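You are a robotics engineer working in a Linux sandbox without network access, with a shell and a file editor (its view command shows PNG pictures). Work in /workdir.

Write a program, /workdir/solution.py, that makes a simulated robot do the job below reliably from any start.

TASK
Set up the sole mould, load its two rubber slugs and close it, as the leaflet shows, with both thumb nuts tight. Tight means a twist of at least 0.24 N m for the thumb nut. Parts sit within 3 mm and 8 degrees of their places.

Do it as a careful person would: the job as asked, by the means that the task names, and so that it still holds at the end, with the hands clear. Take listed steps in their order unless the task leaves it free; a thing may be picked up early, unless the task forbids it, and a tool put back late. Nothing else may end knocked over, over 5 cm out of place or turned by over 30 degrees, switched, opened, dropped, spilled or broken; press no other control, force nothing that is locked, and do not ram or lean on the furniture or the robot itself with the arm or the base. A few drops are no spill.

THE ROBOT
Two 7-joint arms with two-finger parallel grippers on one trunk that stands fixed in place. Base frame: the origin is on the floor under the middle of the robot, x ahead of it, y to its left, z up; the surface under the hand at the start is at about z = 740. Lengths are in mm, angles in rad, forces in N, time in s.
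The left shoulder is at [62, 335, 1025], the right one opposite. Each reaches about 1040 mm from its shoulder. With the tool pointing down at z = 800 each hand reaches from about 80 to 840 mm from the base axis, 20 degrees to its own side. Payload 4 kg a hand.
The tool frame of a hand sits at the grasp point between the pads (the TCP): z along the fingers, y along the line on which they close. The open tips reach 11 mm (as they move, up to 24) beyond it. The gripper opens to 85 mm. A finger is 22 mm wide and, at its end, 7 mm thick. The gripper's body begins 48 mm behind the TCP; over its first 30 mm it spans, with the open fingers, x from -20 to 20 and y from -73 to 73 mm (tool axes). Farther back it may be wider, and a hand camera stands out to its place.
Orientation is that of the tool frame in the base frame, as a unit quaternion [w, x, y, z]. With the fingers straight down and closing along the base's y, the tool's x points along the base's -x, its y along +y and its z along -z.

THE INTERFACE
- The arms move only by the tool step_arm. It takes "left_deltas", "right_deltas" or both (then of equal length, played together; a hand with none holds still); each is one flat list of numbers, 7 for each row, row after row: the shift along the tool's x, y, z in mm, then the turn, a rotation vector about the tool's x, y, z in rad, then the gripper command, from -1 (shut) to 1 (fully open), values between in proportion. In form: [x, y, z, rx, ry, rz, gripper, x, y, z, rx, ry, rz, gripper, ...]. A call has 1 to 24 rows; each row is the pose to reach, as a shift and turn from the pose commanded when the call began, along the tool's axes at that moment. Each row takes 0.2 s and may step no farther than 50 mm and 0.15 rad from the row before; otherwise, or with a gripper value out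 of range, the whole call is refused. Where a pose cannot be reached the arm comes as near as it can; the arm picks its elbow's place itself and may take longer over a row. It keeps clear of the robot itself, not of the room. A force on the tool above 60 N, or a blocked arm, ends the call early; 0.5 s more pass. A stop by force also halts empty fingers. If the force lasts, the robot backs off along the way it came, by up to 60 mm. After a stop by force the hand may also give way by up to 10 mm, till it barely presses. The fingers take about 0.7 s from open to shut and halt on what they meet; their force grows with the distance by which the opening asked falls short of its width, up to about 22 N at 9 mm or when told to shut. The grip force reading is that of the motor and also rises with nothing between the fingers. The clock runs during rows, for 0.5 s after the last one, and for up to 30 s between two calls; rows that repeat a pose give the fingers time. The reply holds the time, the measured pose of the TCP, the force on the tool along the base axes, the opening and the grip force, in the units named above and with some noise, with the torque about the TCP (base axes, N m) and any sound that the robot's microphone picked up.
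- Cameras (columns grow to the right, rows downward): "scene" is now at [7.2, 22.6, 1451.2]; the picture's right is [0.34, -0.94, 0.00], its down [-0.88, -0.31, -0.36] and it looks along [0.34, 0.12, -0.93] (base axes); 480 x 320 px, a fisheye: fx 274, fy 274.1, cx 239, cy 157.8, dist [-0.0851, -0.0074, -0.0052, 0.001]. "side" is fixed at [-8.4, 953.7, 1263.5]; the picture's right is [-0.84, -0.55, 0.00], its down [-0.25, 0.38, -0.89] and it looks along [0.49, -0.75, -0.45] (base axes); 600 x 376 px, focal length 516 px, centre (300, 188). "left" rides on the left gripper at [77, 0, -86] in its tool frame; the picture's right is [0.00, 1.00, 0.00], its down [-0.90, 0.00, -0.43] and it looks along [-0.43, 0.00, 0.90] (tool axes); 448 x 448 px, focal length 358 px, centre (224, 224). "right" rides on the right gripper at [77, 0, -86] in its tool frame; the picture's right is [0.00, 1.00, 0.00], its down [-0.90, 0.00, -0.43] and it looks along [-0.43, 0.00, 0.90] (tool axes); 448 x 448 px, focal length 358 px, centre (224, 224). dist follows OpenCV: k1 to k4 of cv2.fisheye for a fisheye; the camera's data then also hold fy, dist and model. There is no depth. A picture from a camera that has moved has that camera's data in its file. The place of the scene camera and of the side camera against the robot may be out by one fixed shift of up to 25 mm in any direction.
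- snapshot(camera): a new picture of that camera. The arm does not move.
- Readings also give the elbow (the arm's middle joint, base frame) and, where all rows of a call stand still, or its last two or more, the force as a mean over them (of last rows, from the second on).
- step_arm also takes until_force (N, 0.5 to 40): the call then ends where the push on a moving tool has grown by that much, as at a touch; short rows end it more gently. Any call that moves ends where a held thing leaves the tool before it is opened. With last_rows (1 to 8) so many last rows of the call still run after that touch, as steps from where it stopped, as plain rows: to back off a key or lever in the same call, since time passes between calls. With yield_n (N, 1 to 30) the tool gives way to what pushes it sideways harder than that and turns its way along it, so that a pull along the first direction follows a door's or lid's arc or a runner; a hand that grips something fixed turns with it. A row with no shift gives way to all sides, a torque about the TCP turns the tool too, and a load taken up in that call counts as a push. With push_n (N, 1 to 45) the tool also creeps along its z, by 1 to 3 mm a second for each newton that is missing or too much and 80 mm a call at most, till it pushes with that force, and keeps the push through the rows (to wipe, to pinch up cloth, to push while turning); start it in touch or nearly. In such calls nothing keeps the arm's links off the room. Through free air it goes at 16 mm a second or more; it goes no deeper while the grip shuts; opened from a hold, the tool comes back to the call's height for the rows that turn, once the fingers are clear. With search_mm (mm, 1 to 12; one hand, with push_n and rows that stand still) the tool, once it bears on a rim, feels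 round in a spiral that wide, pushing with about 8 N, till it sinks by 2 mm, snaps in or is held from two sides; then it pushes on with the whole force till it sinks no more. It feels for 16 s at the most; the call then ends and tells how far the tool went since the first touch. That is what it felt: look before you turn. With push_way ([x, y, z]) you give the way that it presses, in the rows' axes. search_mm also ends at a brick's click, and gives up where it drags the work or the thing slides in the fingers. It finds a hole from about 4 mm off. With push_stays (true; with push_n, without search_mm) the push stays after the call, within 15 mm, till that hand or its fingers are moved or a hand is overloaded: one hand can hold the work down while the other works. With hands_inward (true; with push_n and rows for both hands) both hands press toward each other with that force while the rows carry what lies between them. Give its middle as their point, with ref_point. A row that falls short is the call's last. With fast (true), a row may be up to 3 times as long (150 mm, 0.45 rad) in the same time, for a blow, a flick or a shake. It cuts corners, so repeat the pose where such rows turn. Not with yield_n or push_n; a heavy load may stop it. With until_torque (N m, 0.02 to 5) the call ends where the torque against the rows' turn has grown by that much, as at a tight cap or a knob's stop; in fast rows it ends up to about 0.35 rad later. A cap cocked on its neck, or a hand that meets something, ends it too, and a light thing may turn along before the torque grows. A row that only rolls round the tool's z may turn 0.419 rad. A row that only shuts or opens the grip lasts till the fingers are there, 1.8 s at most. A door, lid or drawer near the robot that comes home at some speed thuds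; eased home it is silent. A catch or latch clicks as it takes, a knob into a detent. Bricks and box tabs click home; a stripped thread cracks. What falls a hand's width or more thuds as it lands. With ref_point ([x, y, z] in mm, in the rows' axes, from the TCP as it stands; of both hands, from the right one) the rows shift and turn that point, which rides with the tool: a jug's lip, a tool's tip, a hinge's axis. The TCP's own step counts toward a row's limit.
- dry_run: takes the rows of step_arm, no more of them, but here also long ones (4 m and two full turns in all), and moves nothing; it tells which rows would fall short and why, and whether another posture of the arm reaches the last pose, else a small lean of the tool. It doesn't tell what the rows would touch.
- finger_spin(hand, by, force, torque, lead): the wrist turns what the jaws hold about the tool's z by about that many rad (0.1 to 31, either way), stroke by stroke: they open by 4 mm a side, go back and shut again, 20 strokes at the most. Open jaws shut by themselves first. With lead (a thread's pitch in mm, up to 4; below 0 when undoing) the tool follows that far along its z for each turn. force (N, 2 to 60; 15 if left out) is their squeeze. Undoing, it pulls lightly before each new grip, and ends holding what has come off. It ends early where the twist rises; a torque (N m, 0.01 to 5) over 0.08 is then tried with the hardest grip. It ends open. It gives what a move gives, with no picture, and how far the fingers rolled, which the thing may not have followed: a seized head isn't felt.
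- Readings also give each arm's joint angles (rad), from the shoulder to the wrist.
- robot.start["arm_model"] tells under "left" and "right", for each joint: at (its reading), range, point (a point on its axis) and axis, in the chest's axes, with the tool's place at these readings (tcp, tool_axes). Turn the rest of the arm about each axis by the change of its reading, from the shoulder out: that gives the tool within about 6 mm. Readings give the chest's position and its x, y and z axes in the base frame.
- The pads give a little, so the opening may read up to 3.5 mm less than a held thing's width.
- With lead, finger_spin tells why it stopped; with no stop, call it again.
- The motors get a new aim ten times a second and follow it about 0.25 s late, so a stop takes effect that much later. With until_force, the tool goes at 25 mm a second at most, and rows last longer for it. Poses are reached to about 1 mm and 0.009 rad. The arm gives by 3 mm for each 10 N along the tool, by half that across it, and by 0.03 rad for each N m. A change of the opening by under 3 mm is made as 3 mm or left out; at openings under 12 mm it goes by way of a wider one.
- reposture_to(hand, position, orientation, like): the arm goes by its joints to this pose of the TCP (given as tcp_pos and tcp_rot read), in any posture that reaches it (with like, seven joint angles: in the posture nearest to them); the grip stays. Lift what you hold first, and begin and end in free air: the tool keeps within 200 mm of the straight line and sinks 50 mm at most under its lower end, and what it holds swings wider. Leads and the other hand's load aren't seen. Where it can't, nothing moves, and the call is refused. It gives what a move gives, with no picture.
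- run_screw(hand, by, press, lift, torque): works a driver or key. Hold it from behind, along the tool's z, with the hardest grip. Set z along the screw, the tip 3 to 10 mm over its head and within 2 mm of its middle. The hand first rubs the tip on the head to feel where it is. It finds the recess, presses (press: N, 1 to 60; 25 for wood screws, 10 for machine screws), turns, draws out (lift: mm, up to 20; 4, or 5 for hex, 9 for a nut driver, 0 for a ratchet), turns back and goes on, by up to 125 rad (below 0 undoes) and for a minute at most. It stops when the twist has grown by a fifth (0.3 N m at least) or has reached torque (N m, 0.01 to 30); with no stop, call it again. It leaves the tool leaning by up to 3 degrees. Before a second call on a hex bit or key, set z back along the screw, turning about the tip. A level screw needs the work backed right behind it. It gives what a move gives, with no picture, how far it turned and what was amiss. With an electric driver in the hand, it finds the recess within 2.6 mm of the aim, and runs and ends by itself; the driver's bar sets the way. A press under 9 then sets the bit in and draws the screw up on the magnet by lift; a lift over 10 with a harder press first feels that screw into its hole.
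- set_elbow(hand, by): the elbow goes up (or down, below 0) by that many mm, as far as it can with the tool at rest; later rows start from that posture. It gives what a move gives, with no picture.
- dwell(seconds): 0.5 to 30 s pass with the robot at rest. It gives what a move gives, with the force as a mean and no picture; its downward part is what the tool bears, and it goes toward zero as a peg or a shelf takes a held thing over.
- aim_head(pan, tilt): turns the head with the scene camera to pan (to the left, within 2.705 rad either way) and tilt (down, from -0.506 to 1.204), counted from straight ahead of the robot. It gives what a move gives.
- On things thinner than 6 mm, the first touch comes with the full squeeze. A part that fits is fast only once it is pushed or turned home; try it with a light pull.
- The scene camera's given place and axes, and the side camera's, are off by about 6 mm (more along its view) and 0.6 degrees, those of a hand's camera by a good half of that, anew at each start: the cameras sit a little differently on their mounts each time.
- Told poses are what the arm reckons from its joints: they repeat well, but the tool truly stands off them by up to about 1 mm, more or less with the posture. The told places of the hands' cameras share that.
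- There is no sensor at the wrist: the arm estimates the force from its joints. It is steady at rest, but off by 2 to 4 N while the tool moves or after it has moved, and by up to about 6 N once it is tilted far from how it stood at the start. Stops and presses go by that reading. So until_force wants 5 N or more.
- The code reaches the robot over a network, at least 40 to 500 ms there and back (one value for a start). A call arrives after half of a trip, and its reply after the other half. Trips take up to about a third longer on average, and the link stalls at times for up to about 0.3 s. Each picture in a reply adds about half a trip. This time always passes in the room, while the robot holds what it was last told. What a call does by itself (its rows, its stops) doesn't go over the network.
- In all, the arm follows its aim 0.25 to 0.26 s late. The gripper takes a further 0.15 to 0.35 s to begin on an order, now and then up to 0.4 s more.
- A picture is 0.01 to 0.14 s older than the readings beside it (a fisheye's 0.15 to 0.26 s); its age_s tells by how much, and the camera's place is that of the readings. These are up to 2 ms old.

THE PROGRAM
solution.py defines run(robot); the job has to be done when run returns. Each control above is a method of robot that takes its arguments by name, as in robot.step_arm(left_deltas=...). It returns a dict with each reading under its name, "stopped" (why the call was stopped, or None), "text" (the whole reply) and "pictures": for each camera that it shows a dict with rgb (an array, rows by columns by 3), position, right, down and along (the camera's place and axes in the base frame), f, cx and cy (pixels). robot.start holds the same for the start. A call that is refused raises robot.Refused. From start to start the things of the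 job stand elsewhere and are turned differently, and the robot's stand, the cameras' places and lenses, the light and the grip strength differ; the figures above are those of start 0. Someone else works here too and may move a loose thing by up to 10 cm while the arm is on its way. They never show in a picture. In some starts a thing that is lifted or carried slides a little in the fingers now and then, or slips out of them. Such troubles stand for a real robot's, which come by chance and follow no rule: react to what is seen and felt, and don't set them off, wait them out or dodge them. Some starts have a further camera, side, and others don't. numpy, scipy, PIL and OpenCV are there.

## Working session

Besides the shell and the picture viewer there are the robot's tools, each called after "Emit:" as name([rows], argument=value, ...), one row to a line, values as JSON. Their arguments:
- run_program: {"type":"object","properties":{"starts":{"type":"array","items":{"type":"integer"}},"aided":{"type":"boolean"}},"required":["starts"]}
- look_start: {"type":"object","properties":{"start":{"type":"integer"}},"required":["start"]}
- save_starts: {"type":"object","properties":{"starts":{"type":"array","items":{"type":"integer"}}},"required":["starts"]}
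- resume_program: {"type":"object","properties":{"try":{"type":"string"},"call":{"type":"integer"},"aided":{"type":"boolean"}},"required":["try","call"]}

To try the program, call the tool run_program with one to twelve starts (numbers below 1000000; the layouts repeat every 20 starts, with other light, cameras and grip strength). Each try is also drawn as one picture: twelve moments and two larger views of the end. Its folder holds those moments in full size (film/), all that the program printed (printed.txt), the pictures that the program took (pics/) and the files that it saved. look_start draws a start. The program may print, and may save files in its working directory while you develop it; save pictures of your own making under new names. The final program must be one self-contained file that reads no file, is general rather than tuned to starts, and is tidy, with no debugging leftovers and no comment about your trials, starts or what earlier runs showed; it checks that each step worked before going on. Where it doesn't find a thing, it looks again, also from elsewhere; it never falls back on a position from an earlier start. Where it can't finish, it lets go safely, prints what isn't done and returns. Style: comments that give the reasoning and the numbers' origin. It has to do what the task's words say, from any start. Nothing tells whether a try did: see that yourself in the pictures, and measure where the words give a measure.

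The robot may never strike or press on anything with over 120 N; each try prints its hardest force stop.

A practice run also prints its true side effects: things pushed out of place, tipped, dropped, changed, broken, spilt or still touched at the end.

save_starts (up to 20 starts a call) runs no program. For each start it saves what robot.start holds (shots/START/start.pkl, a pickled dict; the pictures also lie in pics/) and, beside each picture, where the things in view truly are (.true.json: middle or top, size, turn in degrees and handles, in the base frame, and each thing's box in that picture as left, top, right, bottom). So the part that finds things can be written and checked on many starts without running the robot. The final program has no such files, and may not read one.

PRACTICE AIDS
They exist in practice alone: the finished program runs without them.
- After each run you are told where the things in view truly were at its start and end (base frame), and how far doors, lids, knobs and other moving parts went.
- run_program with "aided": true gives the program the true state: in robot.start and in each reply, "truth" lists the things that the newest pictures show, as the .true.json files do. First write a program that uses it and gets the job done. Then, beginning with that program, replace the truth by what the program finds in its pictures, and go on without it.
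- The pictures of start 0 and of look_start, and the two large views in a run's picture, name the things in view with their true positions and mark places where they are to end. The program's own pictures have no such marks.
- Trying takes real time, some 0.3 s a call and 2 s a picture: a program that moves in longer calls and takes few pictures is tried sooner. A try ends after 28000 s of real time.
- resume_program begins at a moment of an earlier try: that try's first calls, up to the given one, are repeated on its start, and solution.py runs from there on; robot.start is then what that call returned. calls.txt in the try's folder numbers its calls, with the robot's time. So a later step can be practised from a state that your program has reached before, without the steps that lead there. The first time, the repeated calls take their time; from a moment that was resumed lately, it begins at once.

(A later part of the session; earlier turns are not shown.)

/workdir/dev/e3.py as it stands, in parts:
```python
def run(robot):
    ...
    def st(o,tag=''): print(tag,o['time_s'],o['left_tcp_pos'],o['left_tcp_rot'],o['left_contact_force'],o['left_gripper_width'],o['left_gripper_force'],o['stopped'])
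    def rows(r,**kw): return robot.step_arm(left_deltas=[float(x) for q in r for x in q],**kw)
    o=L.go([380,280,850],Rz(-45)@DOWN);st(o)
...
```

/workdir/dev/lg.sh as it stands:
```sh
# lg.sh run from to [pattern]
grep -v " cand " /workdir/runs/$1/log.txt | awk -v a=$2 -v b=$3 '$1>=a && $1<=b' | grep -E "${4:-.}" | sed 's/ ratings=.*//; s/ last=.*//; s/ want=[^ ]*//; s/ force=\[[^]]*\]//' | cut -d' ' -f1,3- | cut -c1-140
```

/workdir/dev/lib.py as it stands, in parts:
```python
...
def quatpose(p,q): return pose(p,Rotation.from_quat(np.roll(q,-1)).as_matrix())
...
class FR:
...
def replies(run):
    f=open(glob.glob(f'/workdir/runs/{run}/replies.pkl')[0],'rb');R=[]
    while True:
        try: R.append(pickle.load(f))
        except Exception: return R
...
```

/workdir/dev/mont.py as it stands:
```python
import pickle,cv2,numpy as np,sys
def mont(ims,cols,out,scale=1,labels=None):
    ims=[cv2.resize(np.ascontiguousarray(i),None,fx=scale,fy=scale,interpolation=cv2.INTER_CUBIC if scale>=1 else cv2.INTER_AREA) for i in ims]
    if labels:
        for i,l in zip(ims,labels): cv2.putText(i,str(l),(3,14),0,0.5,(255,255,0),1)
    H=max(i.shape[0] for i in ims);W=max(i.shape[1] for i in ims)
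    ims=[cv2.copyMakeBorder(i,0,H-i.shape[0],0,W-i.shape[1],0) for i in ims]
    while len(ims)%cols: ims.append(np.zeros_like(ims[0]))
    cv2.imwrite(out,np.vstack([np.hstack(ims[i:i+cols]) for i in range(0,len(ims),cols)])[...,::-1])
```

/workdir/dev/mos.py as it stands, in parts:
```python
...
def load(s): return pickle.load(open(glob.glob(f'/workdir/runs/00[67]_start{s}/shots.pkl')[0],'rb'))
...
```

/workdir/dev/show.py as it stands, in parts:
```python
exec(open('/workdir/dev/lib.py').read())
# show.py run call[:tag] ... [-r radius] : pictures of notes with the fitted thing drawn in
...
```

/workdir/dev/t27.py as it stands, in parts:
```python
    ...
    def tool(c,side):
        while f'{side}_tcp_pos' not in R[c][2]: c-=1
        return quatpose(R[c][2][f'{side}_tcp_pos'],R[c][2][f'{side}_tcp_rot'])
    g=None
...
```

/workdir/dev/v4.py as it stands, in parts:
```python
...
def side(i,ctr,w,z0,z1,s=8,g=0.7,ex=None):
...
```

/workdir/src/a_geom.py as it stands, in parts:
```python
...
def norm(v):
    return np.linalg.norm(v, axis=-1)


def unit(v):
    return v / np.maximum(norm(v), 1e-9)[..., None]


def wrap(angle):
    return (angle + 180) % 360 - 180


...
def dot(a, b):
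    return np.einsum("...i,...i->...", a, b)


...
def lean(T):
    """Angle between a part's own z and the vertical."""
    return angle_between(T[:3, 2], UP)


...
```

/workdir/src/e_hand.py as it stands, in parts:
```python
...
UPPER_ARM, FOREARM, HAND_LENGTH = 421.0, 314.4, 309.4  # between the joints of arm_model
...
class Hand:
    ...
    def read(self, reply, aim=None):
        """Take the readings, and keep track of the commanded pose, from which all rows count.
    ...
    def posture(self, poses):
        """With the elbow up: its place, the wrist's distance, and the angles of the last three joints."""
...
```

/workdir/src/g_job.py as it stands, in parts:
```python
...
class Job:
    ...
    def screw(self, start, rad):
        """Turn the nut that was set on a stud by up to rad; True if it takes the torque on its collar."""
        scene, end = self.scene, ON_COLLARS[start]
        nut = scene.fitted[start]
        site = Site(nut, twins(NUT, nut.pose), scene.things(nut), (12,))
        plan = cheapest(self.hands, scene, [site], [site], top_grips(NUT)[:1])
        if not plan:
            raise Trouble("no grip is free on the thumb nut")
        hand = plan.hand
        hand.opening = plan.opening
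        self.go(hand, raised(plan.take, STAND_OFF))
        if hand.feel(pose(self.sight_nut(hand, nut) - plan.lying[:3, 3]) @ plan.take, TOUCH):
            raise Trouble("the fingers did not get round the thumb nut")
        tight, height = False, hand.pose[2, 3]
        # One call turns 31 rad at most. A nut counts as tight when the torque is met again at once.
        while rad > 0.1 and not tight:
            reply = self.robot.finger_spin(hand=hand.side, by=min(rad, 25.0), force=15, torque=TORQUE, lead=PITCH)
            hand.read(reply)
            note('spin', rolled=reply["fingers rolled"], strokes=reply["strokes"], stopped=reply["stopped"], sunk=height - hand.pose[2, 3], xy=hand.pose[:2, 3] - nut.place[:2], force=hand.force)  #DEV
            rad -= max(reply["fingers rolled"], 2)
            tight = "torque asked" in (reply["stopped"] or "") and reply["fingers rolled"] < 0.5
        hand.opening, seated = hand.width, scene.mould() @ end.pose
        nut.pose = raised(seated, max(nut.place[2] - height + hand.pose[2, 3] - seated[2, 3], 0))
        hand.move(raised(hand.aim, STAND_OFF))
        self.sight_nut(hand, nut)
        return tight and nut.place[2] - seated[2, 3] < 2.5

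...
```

```bash
cd /workdir; cat > dev/t.py <<'E'
exec(open('/workdir/dev/lib.py').read())
def roll(H,T):
    x,z=T[:3,0],T[:3,2];el=H.posture(T)[0];w=T[:3,3]-HAND_LENGTH*z;hinge=np.cross(unit(w-el),z);ref=np.cross(z,hinge)
    return np.degrees(np.arctan2(dot(np.cross(ref,x),z),dot(ref,x)))
D=[]
for f in sorted(glob.glob('/workdir/shots/*/start.pkl')):
    o=pickle.load(open(f,'rb'))
    for side in('left','right'):
        H=Hand(FR(),side);T=quatpose(o[f'{side}_tcp_pos'],o[f'{side}_tcp_rot']);J=np.array(o[f'{side}_joint angles']);D.append([*J,np.degrees(J[6]),roll(H,T)])
D=np.array(D);print(D.min(0),D.max(0));print(D[:,7:].round().astype(int).tolist())
for s in (62,66,71):
    R=replies(f'016_start{s}')
    for side in('left','right'):
        H=Hand(FR(),side);d=[]
        for n,kw,o in R:
            if f'{side}_tcp_pos' in o:
                T=quatpose(o[f'{side}_tcp_pos'],o[f'{side}_tcp_rot']);d.append(wrap(np.degrees(o[f'{side}_joint angles'][6])-roll(H,T)))
        print(s,side,np.percentile(d,[0,5,50,95,100]).round())
E
python3 dev/t.py | cut -c1-530; sh dev/lg.sh 016_start71 560 700 "spin|nut th|TROUB" | cut -c1-150 | head -40
```

```text
[  -0.75    0.17   -1.43    1.23   -0.64    1.22   -2.77 -158.42 -178.79] [  0.76   0.71   1.14   1.61   0.64   1.57   2.82 161.4  176.32]
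[[-142, -172], [135, -137], [-158, -179], [133, -145], [161, 176], [140, -152], [158, 166], [139, -150], [-147, -172], [141, -160], [149, 163], [143, -165], [156, 159], [142, -160], [139, 152], [142, -165], [142, 153], [140, -166], [-155, -162], [134, -134], [161, 170], [143, -161], [148, 156], [137, -172], [-142, -158], [133, -133], [143, 150], [150, -175], [142, 159], [151, -177], [142, 159], [143, -174], [144, 165], [144, -158], [148, 171], [139, -151], [149, 163], [140, -169], [156, 169], [141, -160]]
62 left [-48. -11.   6.  15.  20.]
62 right [-178.  -85.  -82.   94.  160.]
66 left [-71. -70.  -3.   9.  19.]
66 right [-175.  -86.  -83.  117.  177.]
71 left [-37. -15.   6.  18.  35.]
71 right [-168.  -86.  -84.  156.  177.]
560 spin rolled=9.4 strokes=7 stopped=None sunk=-1.6 xy=[0.41 0.03]
561 spin rolled=3.2 strokes=4 stopped=the twist at the wrist rose to the torque asked for sunk=-2.7 xy=[0.41 0.03]
562 spin rolled=2.7 strokes=5 stopped=the twist at the wrist rose to the torque asked for sunk=-3.3 xy=[0.31 -0.07]
563 spin rolled=2.7 strokes=5 stopped=the twist at the wrist rose to the torque asked for sunk=-4.8 xy=[0.11 0.03]
564 spin rolled=1.8 strokes=4 stopped=the twist at the wrist rose to the torque asked for sunk=-5.8 xy=[-0.09 0.13]
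565 spin rolled=0.54 strokes=1 stopped=the grip shut on nothing sunk=-9.4 xy=[-0.29 -0.67]
566 spin rolled=0 strokes=0 stopped=the jaws are shut, and hold nothing sunk=-9.3 xy=[-0.29 -0.77]
567 spin rolled=0 strokes=0 stopped=the jaws are shut, and hold nothing sunk=-9.3 xy=[-0.29 -0.77]
568 spin rolled=0 strokes=0 stopped=the jaws are shut, and hold nothing sunk=-9.3 xy=[-0.29 -0.77]
569 spin rolled=0 strokes=0 stopped=the jaws are shut, and hold nothing sunk=-9.3 xy=[-0.29 -0.77]
570 spin rolled=0 strokes=0 stopped=the jaws are shut, and hold nothing sunk=-9.3 xy=[-0.29 -0.77]
571 spin rolled=0 strokes=0 stopped=the jaws are shut, and hold nothing sunk=-9.3 xy=[-0.29 -0.77]
572 spin rolled=0 strokes=0 stopped=the jaws are shut, and hold nothing sunk=-9.3 xy=[-0.29 -0.77]
573 spin rolled=0 strokes=0 stopped=the jaws are shut, and hold nothing sunk=-9.3 xy=[-0.29 -0.77]
574 spin rolled=0 strokes=0 stopped=the jaws are shut, and hold nothing sunk=-9.3 xy=[-0.29 -0.77]
575 spin rolled=0 strokes=0 stopped=the jaws are shut, and hold nothing sunk=-9.3 xy=[-0.29 -0.77]
576 spin rolled=0 strokes=0 stopped=the jaws are shut, and hold nothing sunk=-9.3 xy=[-0.29 -0.77]
577 spin rolled=0 strokes=0 stopped=the jaws are shut, and hold nothing sunk=-9.3 xy=[-0.29 -0.77]
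578 spin rolled=0 strokes=0 stopped=the jaws are shut, and hold nothing sunk=-9.3 xy=[-0.29 -0.77]
579 spin rolled=0 strokes=0 stopped=the jaws are shut, and hold nothing sunk=-9.3 xy=[-0.29 -0.77]
580 spin rolled=0 strokes=0 stopped=the jaws are shut, and hold nothing sunk=-9.3 xy=[-0.29 -0.77]
581 spin rolled=0 strokes=0 stopped=the jaws are shut, and hold nothing sunk=-9.3 xy=[-0.29 -0.77]
583 nut thumb nut s0.81 off=[1.4 -0.44 -8.0] z=47.5 lid=[[[540.0 171.0 812.0] 0]]
585 nut thumb nut s0.75 off=[1.1 -0.19 -1.7] z=45.0 lid=[[[540.0 171.0 812.0] 0]]
587 spin rolled=0.04 strokes=2 stopped=the twist at the wrist rose to the torque asked for sunk=-0.5 xy=[1.1 0.33]
589 nut thumb nut s0.74 off=[1.0 0.08 -0.76] z=44.8 lid=[[[540.0 171.0 812.0] 0]]
591 nut thumb nut s0.84 off=[0.84 0.12 -1.9] z=45.7 lid=[[[540.0 171.0 812.0] 0]]
593 spin rolled=3.7 strokes=4 stopped=the twist at the wrist rose to the torque asked for sunk=-1.1 xy=[0.21 0.43]
594 spin rolled=6.8 strokes=8 stopped=None sunk=-3.1 xy=[-0.39 -0.07]
595 spin rolled=1.2 strokes=5 stopped=the twist at the wrist rose to the torque asked for sunk=-3.5 xy=[0.41 -0.07]
596 spin rolled=3.1 strokes=4 stopped=the twist at the wrist rose to the torque asked for sunk=-4.5 xy=[0.11 0.23]
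597 spin rolled=7.6 strokes=8 stopped=the grip shut on nothing sunk=-10.4 xy=[0.71 1.1]
598 spin rolled=0 strokes=0 stopped=the jaws are shut, and hold nothing sunk=-10.3 xy=[1.0 1.1]
599 spin rolled=0 strokes=0 stopped=the jaws are shut, and hold nothing sunk=-10.3 xy=[1.0 1.0]
600 spin rolled=0 strokes=0 stopped=the jaws are shut, and hold nothing sunk=-10.3 xy=[1.0 1.0]
601 spin rolled=0 strokes=0 stopped=the jaws are shut, and hold nothing sunk=-10.3 xy=[1.0 1.0]
602 spin rolled=0 strokes=0 stopped=the jaws are shut, and hold nothing sunk=-10.3 xy=[1.0 1.0]
603 spin rolled=0 strokes=0 stopped=the jaws are shut, and hold nothing sunk=-10.3 xy=[1.0 1.0]
604 spin rolled=0 strokes=0 stopped=the jaws are shut, and hold nothing sunk=-10.3 xy=[1.0 1.0]
605 spin rolled=0 strokes=0 stopped=the jaws are shut, and hold nothing sunk=-10.3 xy=[1.0 1.0]
```

```bash
cd /workdir; cat > dev/t.py <<'E'
exec(open('/workdir/dev/lib.py').read())
def roll(H,T):
    x,z=T[:3,0],T[:3,2];el=H.posture(T)[0];w=T[:3,3]-HAND_LENGTH*z;hinge=np.cross(unit(w-el),z);ref=np.cross(z,hinge)
    return np.degrees(np.arctan2(dot(np.cross(ref,x),z),dot(ref,x)))
for s in (62,71):
    R=replies(f'016_start{s}')
    for side in('left','right'):
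        H=Hand(FR(),side);d=[]
        for n,kw,o in R:
            if f'{side}_deltas' in kw:
                T=quatpose(o[f'{side}_tcp_pos'],o[f'{side}_tcp_rot']);d.append((np.degrees(o[f'{side}_joint angles'][6]),roll(H,T),norm(H.posture(T)[0]-o[f'{side}_elbow'])))
        d=np.array(d);print(s,side,d[::len(d)//9].round().astype(int).tolist())
E
python3 dev/t.py | cut -c1-530; for s in 71 62 74; do echo == $s; sh dev/lg.sh 016_start$s 400 $([ $s = 71 ] && echo 561 || echo 900) "spin|nut th" | sed 's/the twist at the wrist rose to the torque asked for/TQ/; s/ lid=.*//' | cut -c1-100; done
```

```text
62 left [[-153, -159, 25], [-27, -28, 3], [70, 68, 1], [14, -5, 54], [-26, -31, 4], [-44, -40, 21], [-97, -113, 48], [-40, -55, 64], [6, 24, 99]]
62 right [[145, -136, 36], [98, -96, 8], [38, -38, 7], [43, -54, 39], [43, -41, 2], [-6, 18, 46], [41, -41, 6], [79, -81, 12], [13, 4, 75], [41, -40, 2]]
71 left [[-157, -159, 1], [-9, -10, 2], [-4, -13, 35], [-89, -104, 50], [-90, -101, 37], [-91, -108, 71], [73, 76, 25], [-72, -66, 38], [20, 23, 17], [62, 78, 76]]
71 right [[139, -136, 9], [79, -84, 32], [43, -42, 6], [77, -79, 15], [15, -13, 4], [139, -136, 7], [57, -60, 19], [120, -119, 1], [29, -33, 23], [139, -136, 14]]
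== 71
530 nut thumb nut s0.85 off=[-0.2 0.21 -0.89] z=52.6
532 spin rolled=15.0 strokes=6 stopped=None sunk=-0.1 xy=[0.01 0.63]
533 spin rolled=12.6 strokes=5 stopped=None sunk=0.7 xy=[0.11 0.93]
534 spin rolled=3.4 strokes=3 stopped=None sunk=0.1 xy=[0.21 0.13]
536 nut thumb nut s0.83 off=[-0.03 0.24 -6.8] z=45.8
538 nut thumb nut s0.84 off=[0.95 -0.05 1.1] z=54.6
540 spin rolled=15.7 strokes=6 stopped=None sunk=0.7 xy=[0.66 0.63]
541 spin rolled=12.6 strokes=5 stopped=None sunk=1.6 xy=[0.26 1.2]
542 spin rolled=10.1 strokes=6 stopped=TQ sunk=1.8 xy=[0.46 0.73]
543 spin rolled=0.63 strokes=2 stopped=the grip shut on nothing sunk=-2.2 xy=[0.76 1.8]
544 spin rolled=0 strokes=0 stopped=the jaws are shut, and hold nothing sunk=-2.2 xy=[0.76 1.8]
545 spin rolled=0 strokes=0 stopped=the jaws are shut, and hold nothing sunk=-2.2 xy=[0.76 1.8]
546 spin rolled=0 strokes=0 stopped=the jaws are shut, and hold nothing sunk=-2.2 xy=[0.76 1.8]
547 spin rolled=0 strokes=0 stopped=the jaws are shut, and hold nothing sunk=-2.2 xy=[0.76 1.8]
548 spin rolled=0 strokes=0 stopped=the jaws are shut, and hold nothing sunk=-2.2 xy=[0.76 1.8]
549 spin rolled=0 strokes=0 stopped=the jaws are shut, and hold nothing sunk=-2.2 xy=[0.76 1.8]
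550 spin rolled=0 strokes=0 stopped=the jaws are shut, and hold nothing sunk=-2.2 xy=[0.76 1.8]
551 spin rolled=0 strokes=0 stopped=the jaws are shut, and hold nothing sunk=-2.2 xy=[0.76 1.8]
552 spin rolled=0 strokes=0 stopped=the jaws are shut, and hold nothing sunk=-2.2 xy=[0.76 1.8]
553 spin rolled=0 strokes=0 stopped=the jaws are shut, and hold nothing sunk=-2.2 xy=[0.76 1.8]
555 nut thumb nut s0.81 off=[1.6 -0.38 -10.0] z=46.7
557 nut thumb nut s0.80 off=[0.25 -0.05 0.46] z=46.2
559 spin rolled=7.0 strokes=5 stopped=TQ sunk=0.3 xy=[0.31 0.03]
560 spin rolled=9.4 strokes=7 stopped=None sunk=-1.6 xy=[0.41 0.03]
561 spin rolled=3.2 strokes=4 stopped=TQ sunk=-2.7 xy=[0.41 0.03]
== 62
522 nut thumb nut s0.93 off=[0.48 -0.3 0.26] z=53.8
524 spin rolled=14.8 strokes=6 stopped=None sunk=2.9 xy=[0.48 0.43]
525 spin rolled=12.6 strokes=5 stopped=None sunk=6.7 xy=[0.08 0.43]
526 spin rolled=3.6 strokes=3 stopped=None sunk=7.4 xy=[0.28 0.53]
528 nut thumb nut s0.86 off=[0.35 0.19 -0.18] z=46.2
532 nut thumb nut s0.87 off=[0.65 -0.21 0.79] z=54.3
534 spin rolled=15.7 strokes=6 stopped=None sunk=2.7 xy=[0.47 0.83]
535 spin rolled=12.6 strokes=5 stopped=None sunk=5.9 xy=[0.47 0.43]
536 spin rolled=10.1 strokes=6 stopped=TQ sunk=8.6 xy=[0.27 0.53]
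537 spin rolled=0.02 strokes=2 stopped=TQ sunk=8.4 xy=[0.47 0.13]
539 nut thumb nut s0.82 off=[0.8 -0.34 0] z=45.9
541 nut thumb nut s0.85 off=[0.4 0.73 -0.33] z=45.9
543 spin rolled=7.1 strokes=5 stopped=TQ sunk=2.0 xy=[0.58 -0.07]
544 spin rolled=0.02 strokes=2 stopped=TQ sunk=2.0 xy=[0.48 0.03]
546 nut thumb nut s0.81 off=[0.37 0.01 0.4] z=44.4
548 nut thumb nut s0.84 off=[0.7 -0.04 -0.31] z=45.6
550 spin rolled=0.04 strokes=2 stopped=TQ sunk=-0.5 xy=[0.77 -0.27]
552 nut thumb nut s0.84 off=[0.87 -0.42 -0.55] z=45.5
== 74
597 nut thumb nut s0.84 off=[-0.31 0.37 0.54] z=54.1
599 spin rolled=17.8 strokes=6 stopped=None sunk=4.7 xy=[-0.41 -0.02]
600 spin rolled=12.6 strokes=5 stopped=None sunk=7.1 xy=[0.19 -0.42]
601 spin rolled=0.63 strokes=1 stopped=None sunk=7.2 xy=[-0.71 -0.62]
603 nut thumb nut s0.75 off=[-0.56 -0.28 -0.08] z=46.8
605 nut thumb nut s0.84 off=[-0.05 -0.94 1.1] z=54.6
607 spin rolled=14.7 strokes=6 stopped=None sunk=3.6 xy=[-0.08 -0.62]
608 spin rolled=12.6 strokes=5 stopped=None sunk=7.4 xy=[-0.18 -0.52]
609 spin rolled=11.0 strokes=6 stopped=TQ sunk=10.9 xy=[-0.38 0.68]
610 spin rolled=0.02 strokes=2 stopped=TQ sunk=10.7 xy=[-0.28 0.98]
612 nut thumb nut s0.85 off=[0.22 -0.43 0.38] z=44.4
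614 nut thumb nut s0.86 off=[0.07 0.1 -1.4] z=45.4
616 spin rolled=6.8 strokes=5 stopped=TQ sunk=0.5 xy=[-0.21 0.18]
617 spin rolled=0.04 strokes=2 stopped=TQ sunk=0.3 xy=[0.09 -0.62]
619 nut thumb nut s0.88 off=[0.08 0.14 -1.4] z=43.8
621 nut thumb nut s0.84 off=[0.05 -0.81 0.79] z=45.2
623 spin rolled=0.02 strokes=2 stopped=TQ sunk=-0.6 xy=[0.12 -0.92]
625 nut thumb nut s0.86 off=[0.07 -0.77 -0.88] z=44.9
```

```bash
cd /workdir; cat > dev/t.py <<'E'
exec(open('/workdir/dev/lib.py').read())
for s,L in ((71,(531,532,533,534,539,540,541,542,543,558,559,560,561)),(62,(523,524,525,535,536,537))):
    R=replies(f'016_start{s}')
    for i in L:
        n,kw,o=R[i];side=kw.get('hand') or ('left' if 'left_deltas' in kw else 'right');T=quatpose(o[f'{side}_tcp_pos'],o[f'{side}_tcp_rot'])
        print(i,n[:6],side[0],o['time_s'],T[:3,3].round(1),'lean',round(180-lean(T),1),'F',o[f'{side}_contact_force'],'M',o[f'{side}_wrist_torque'],'w',o[f'{side}_gripper_width'],'J7',o[f'{side}_joint angles'][6],o.get('fingers rolled'))
print(replies('016_start71')[542][2]['text'][:420])
E
python3 dev/t.py | cut -c1-430
```

```text
531 step_a l 1047.5 [539.5 275.6 843.5] lean 0.3 F [2.9, 0.0, 2.1] M [-0.07, 0.48, 0.28] w 43.3 J7 1.199 None
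532 finger l 1111.2 [539.7 276.  843.6] lean 0.6 F [-0.5, 3.8, 0.0] M [-0.62, -0.11, 0.25] w 48.4 J7 3.018 15.01
533 finger l 1172.5 [539.8 276.3 842.8] lean 0.9 F [0.4, 0.8, 2.9] M [-0.13, -0.11, 0.09] w 48.4 J7 3.002 12.566
534 finger l 1201.7 [539.9 275.5 843.4] lean 0.9 F [1.1, -0.1, 2.2] M [-0.04, 0.06, 0.18] w 48.0 J7 0.637 3.421
539 step_a l 1211.2 [540.9  63.2 845.5] lean 0.2 F [-0.8, 1.4, 2.4] M [-0.21, -0.08, 0.23] w 43.3 J7 0.164 None
540 finger l 1276.4 [539.8  64.  844.8] lean 0.9 F [0.0, 0.6, 1.4] M [-0.15, -0.01, 0.1] w 48.4 J7 2.878 15.708
541 finger l 1336.9 [539.4  64.6 843.9] lean 1.3 F [1.9, -0.9, 1.1] M [0.1, 0.18, 0.15] w 48.0 J7 2.883 12.566
542 finger l 1404.4 [539.6  64.1 843.7] lean 1.9 F [1.6, -0.2, 0.3] M [-0.06, 0.17, 0.02] w 48.4 J7 0.162 10.105
543 finger l 1431.7 [539.9  65.2 847.7] lean 1.8 F [-0.5, 1.9, 0.9] M [-0.37, -0.03, 0.14] w 0.0 J7 -0.038 0.628
558 step_a l 1463.1 [540.  275.3 838.3] lean 0.3 F [-0.8, -0.4, 2.6] M [0.08, -0.09, 0.24] w 43.5 J7 0.354 None
559 finger l 1506.2 [540.  275.4 838. ] lean 0.6 F [3.2, 0.7, 0.6] M [-0.21, 0.34, 0.13] w 48.4 J7 0.342 6.964
560 finger l 1567.2 [540.1 275.4 839.9] lean 0.4 F [2.6, 0.1, 2.6] M [-0.04, 0.35, 0.17] w 47.6 J7 3.058 9.425
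561 finger l 1606.9 [540.1 275.4 841. ] lean 0.5 F [-0.5, -0.4, 0.4] M [0.07, -0.1, 0.1] w 48.0 J7 0.923 3.194
523 step_a l 1018.3 [439.4 326.1 845. ] lean 0.2 F [0.0, 0.4, 1.6] M [0.0, -0.01, -0.01] w 43.2 J7 1.47 None
524 finger l 1081.5 [439.5 326.5 842.1] lean 0.8 F [-0.6, -0.7, 0.3] M [0.1, -0.24, -0.07] w 48.0 J7 3.021 14.835
525 finger l 1142.4 [439.1 326.5 838.3] lean 0.3 F [-0.2, -0.8, 0.8] M [0.16, -0.14, -0.1] w 48.0 J7 2.998 12.566
535 finger l 1309.3 [439.9 114.5 839.3] lean 0.3 F [0.1, -0.9, 1.6] M [0.08, -0.02, -0.05] w 47.1 J7 2.894 12.566
536 finger l 1375.7 [439.7 114.6 836.6] lean 0.1 F [-1.3, -0.6, 1.3] M [0.18, -0.24, -0.08] w 47.1 J7 0.185 10.105
537 finger l 1388.5 [439.9 114.2 836.8] lean 0.1 F [0.4, 0.6, 0.6] M [-0.05, -0.04, -0.07] w 47.1 J7 0.222 0.017
time_s: 1404.4
left_tcp_pos: [539.6, 64.1, 843.7]
left_tcp_rot: [0.011, 0.934, -0.357, 0.012]
left_contact_force: [1.6, -0.2, 0.3]
left_mean force: [1.59, -0.15, 0.21]
left_wrist_torque: [-0.06, 0.17, 0.02]
left_gripper_width: 48.4
left_gripper_force: 0.1
left_joint angles: [0.415, 0.749, -0.136, 1.445, 0.093, 0.929, 0.162]
left_elbow: [323.9, 220.1, 1334.0]
right_tcp_pos: [300.2, -580.3, 1019.6]
right_tcp_rot: [-0.0
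```

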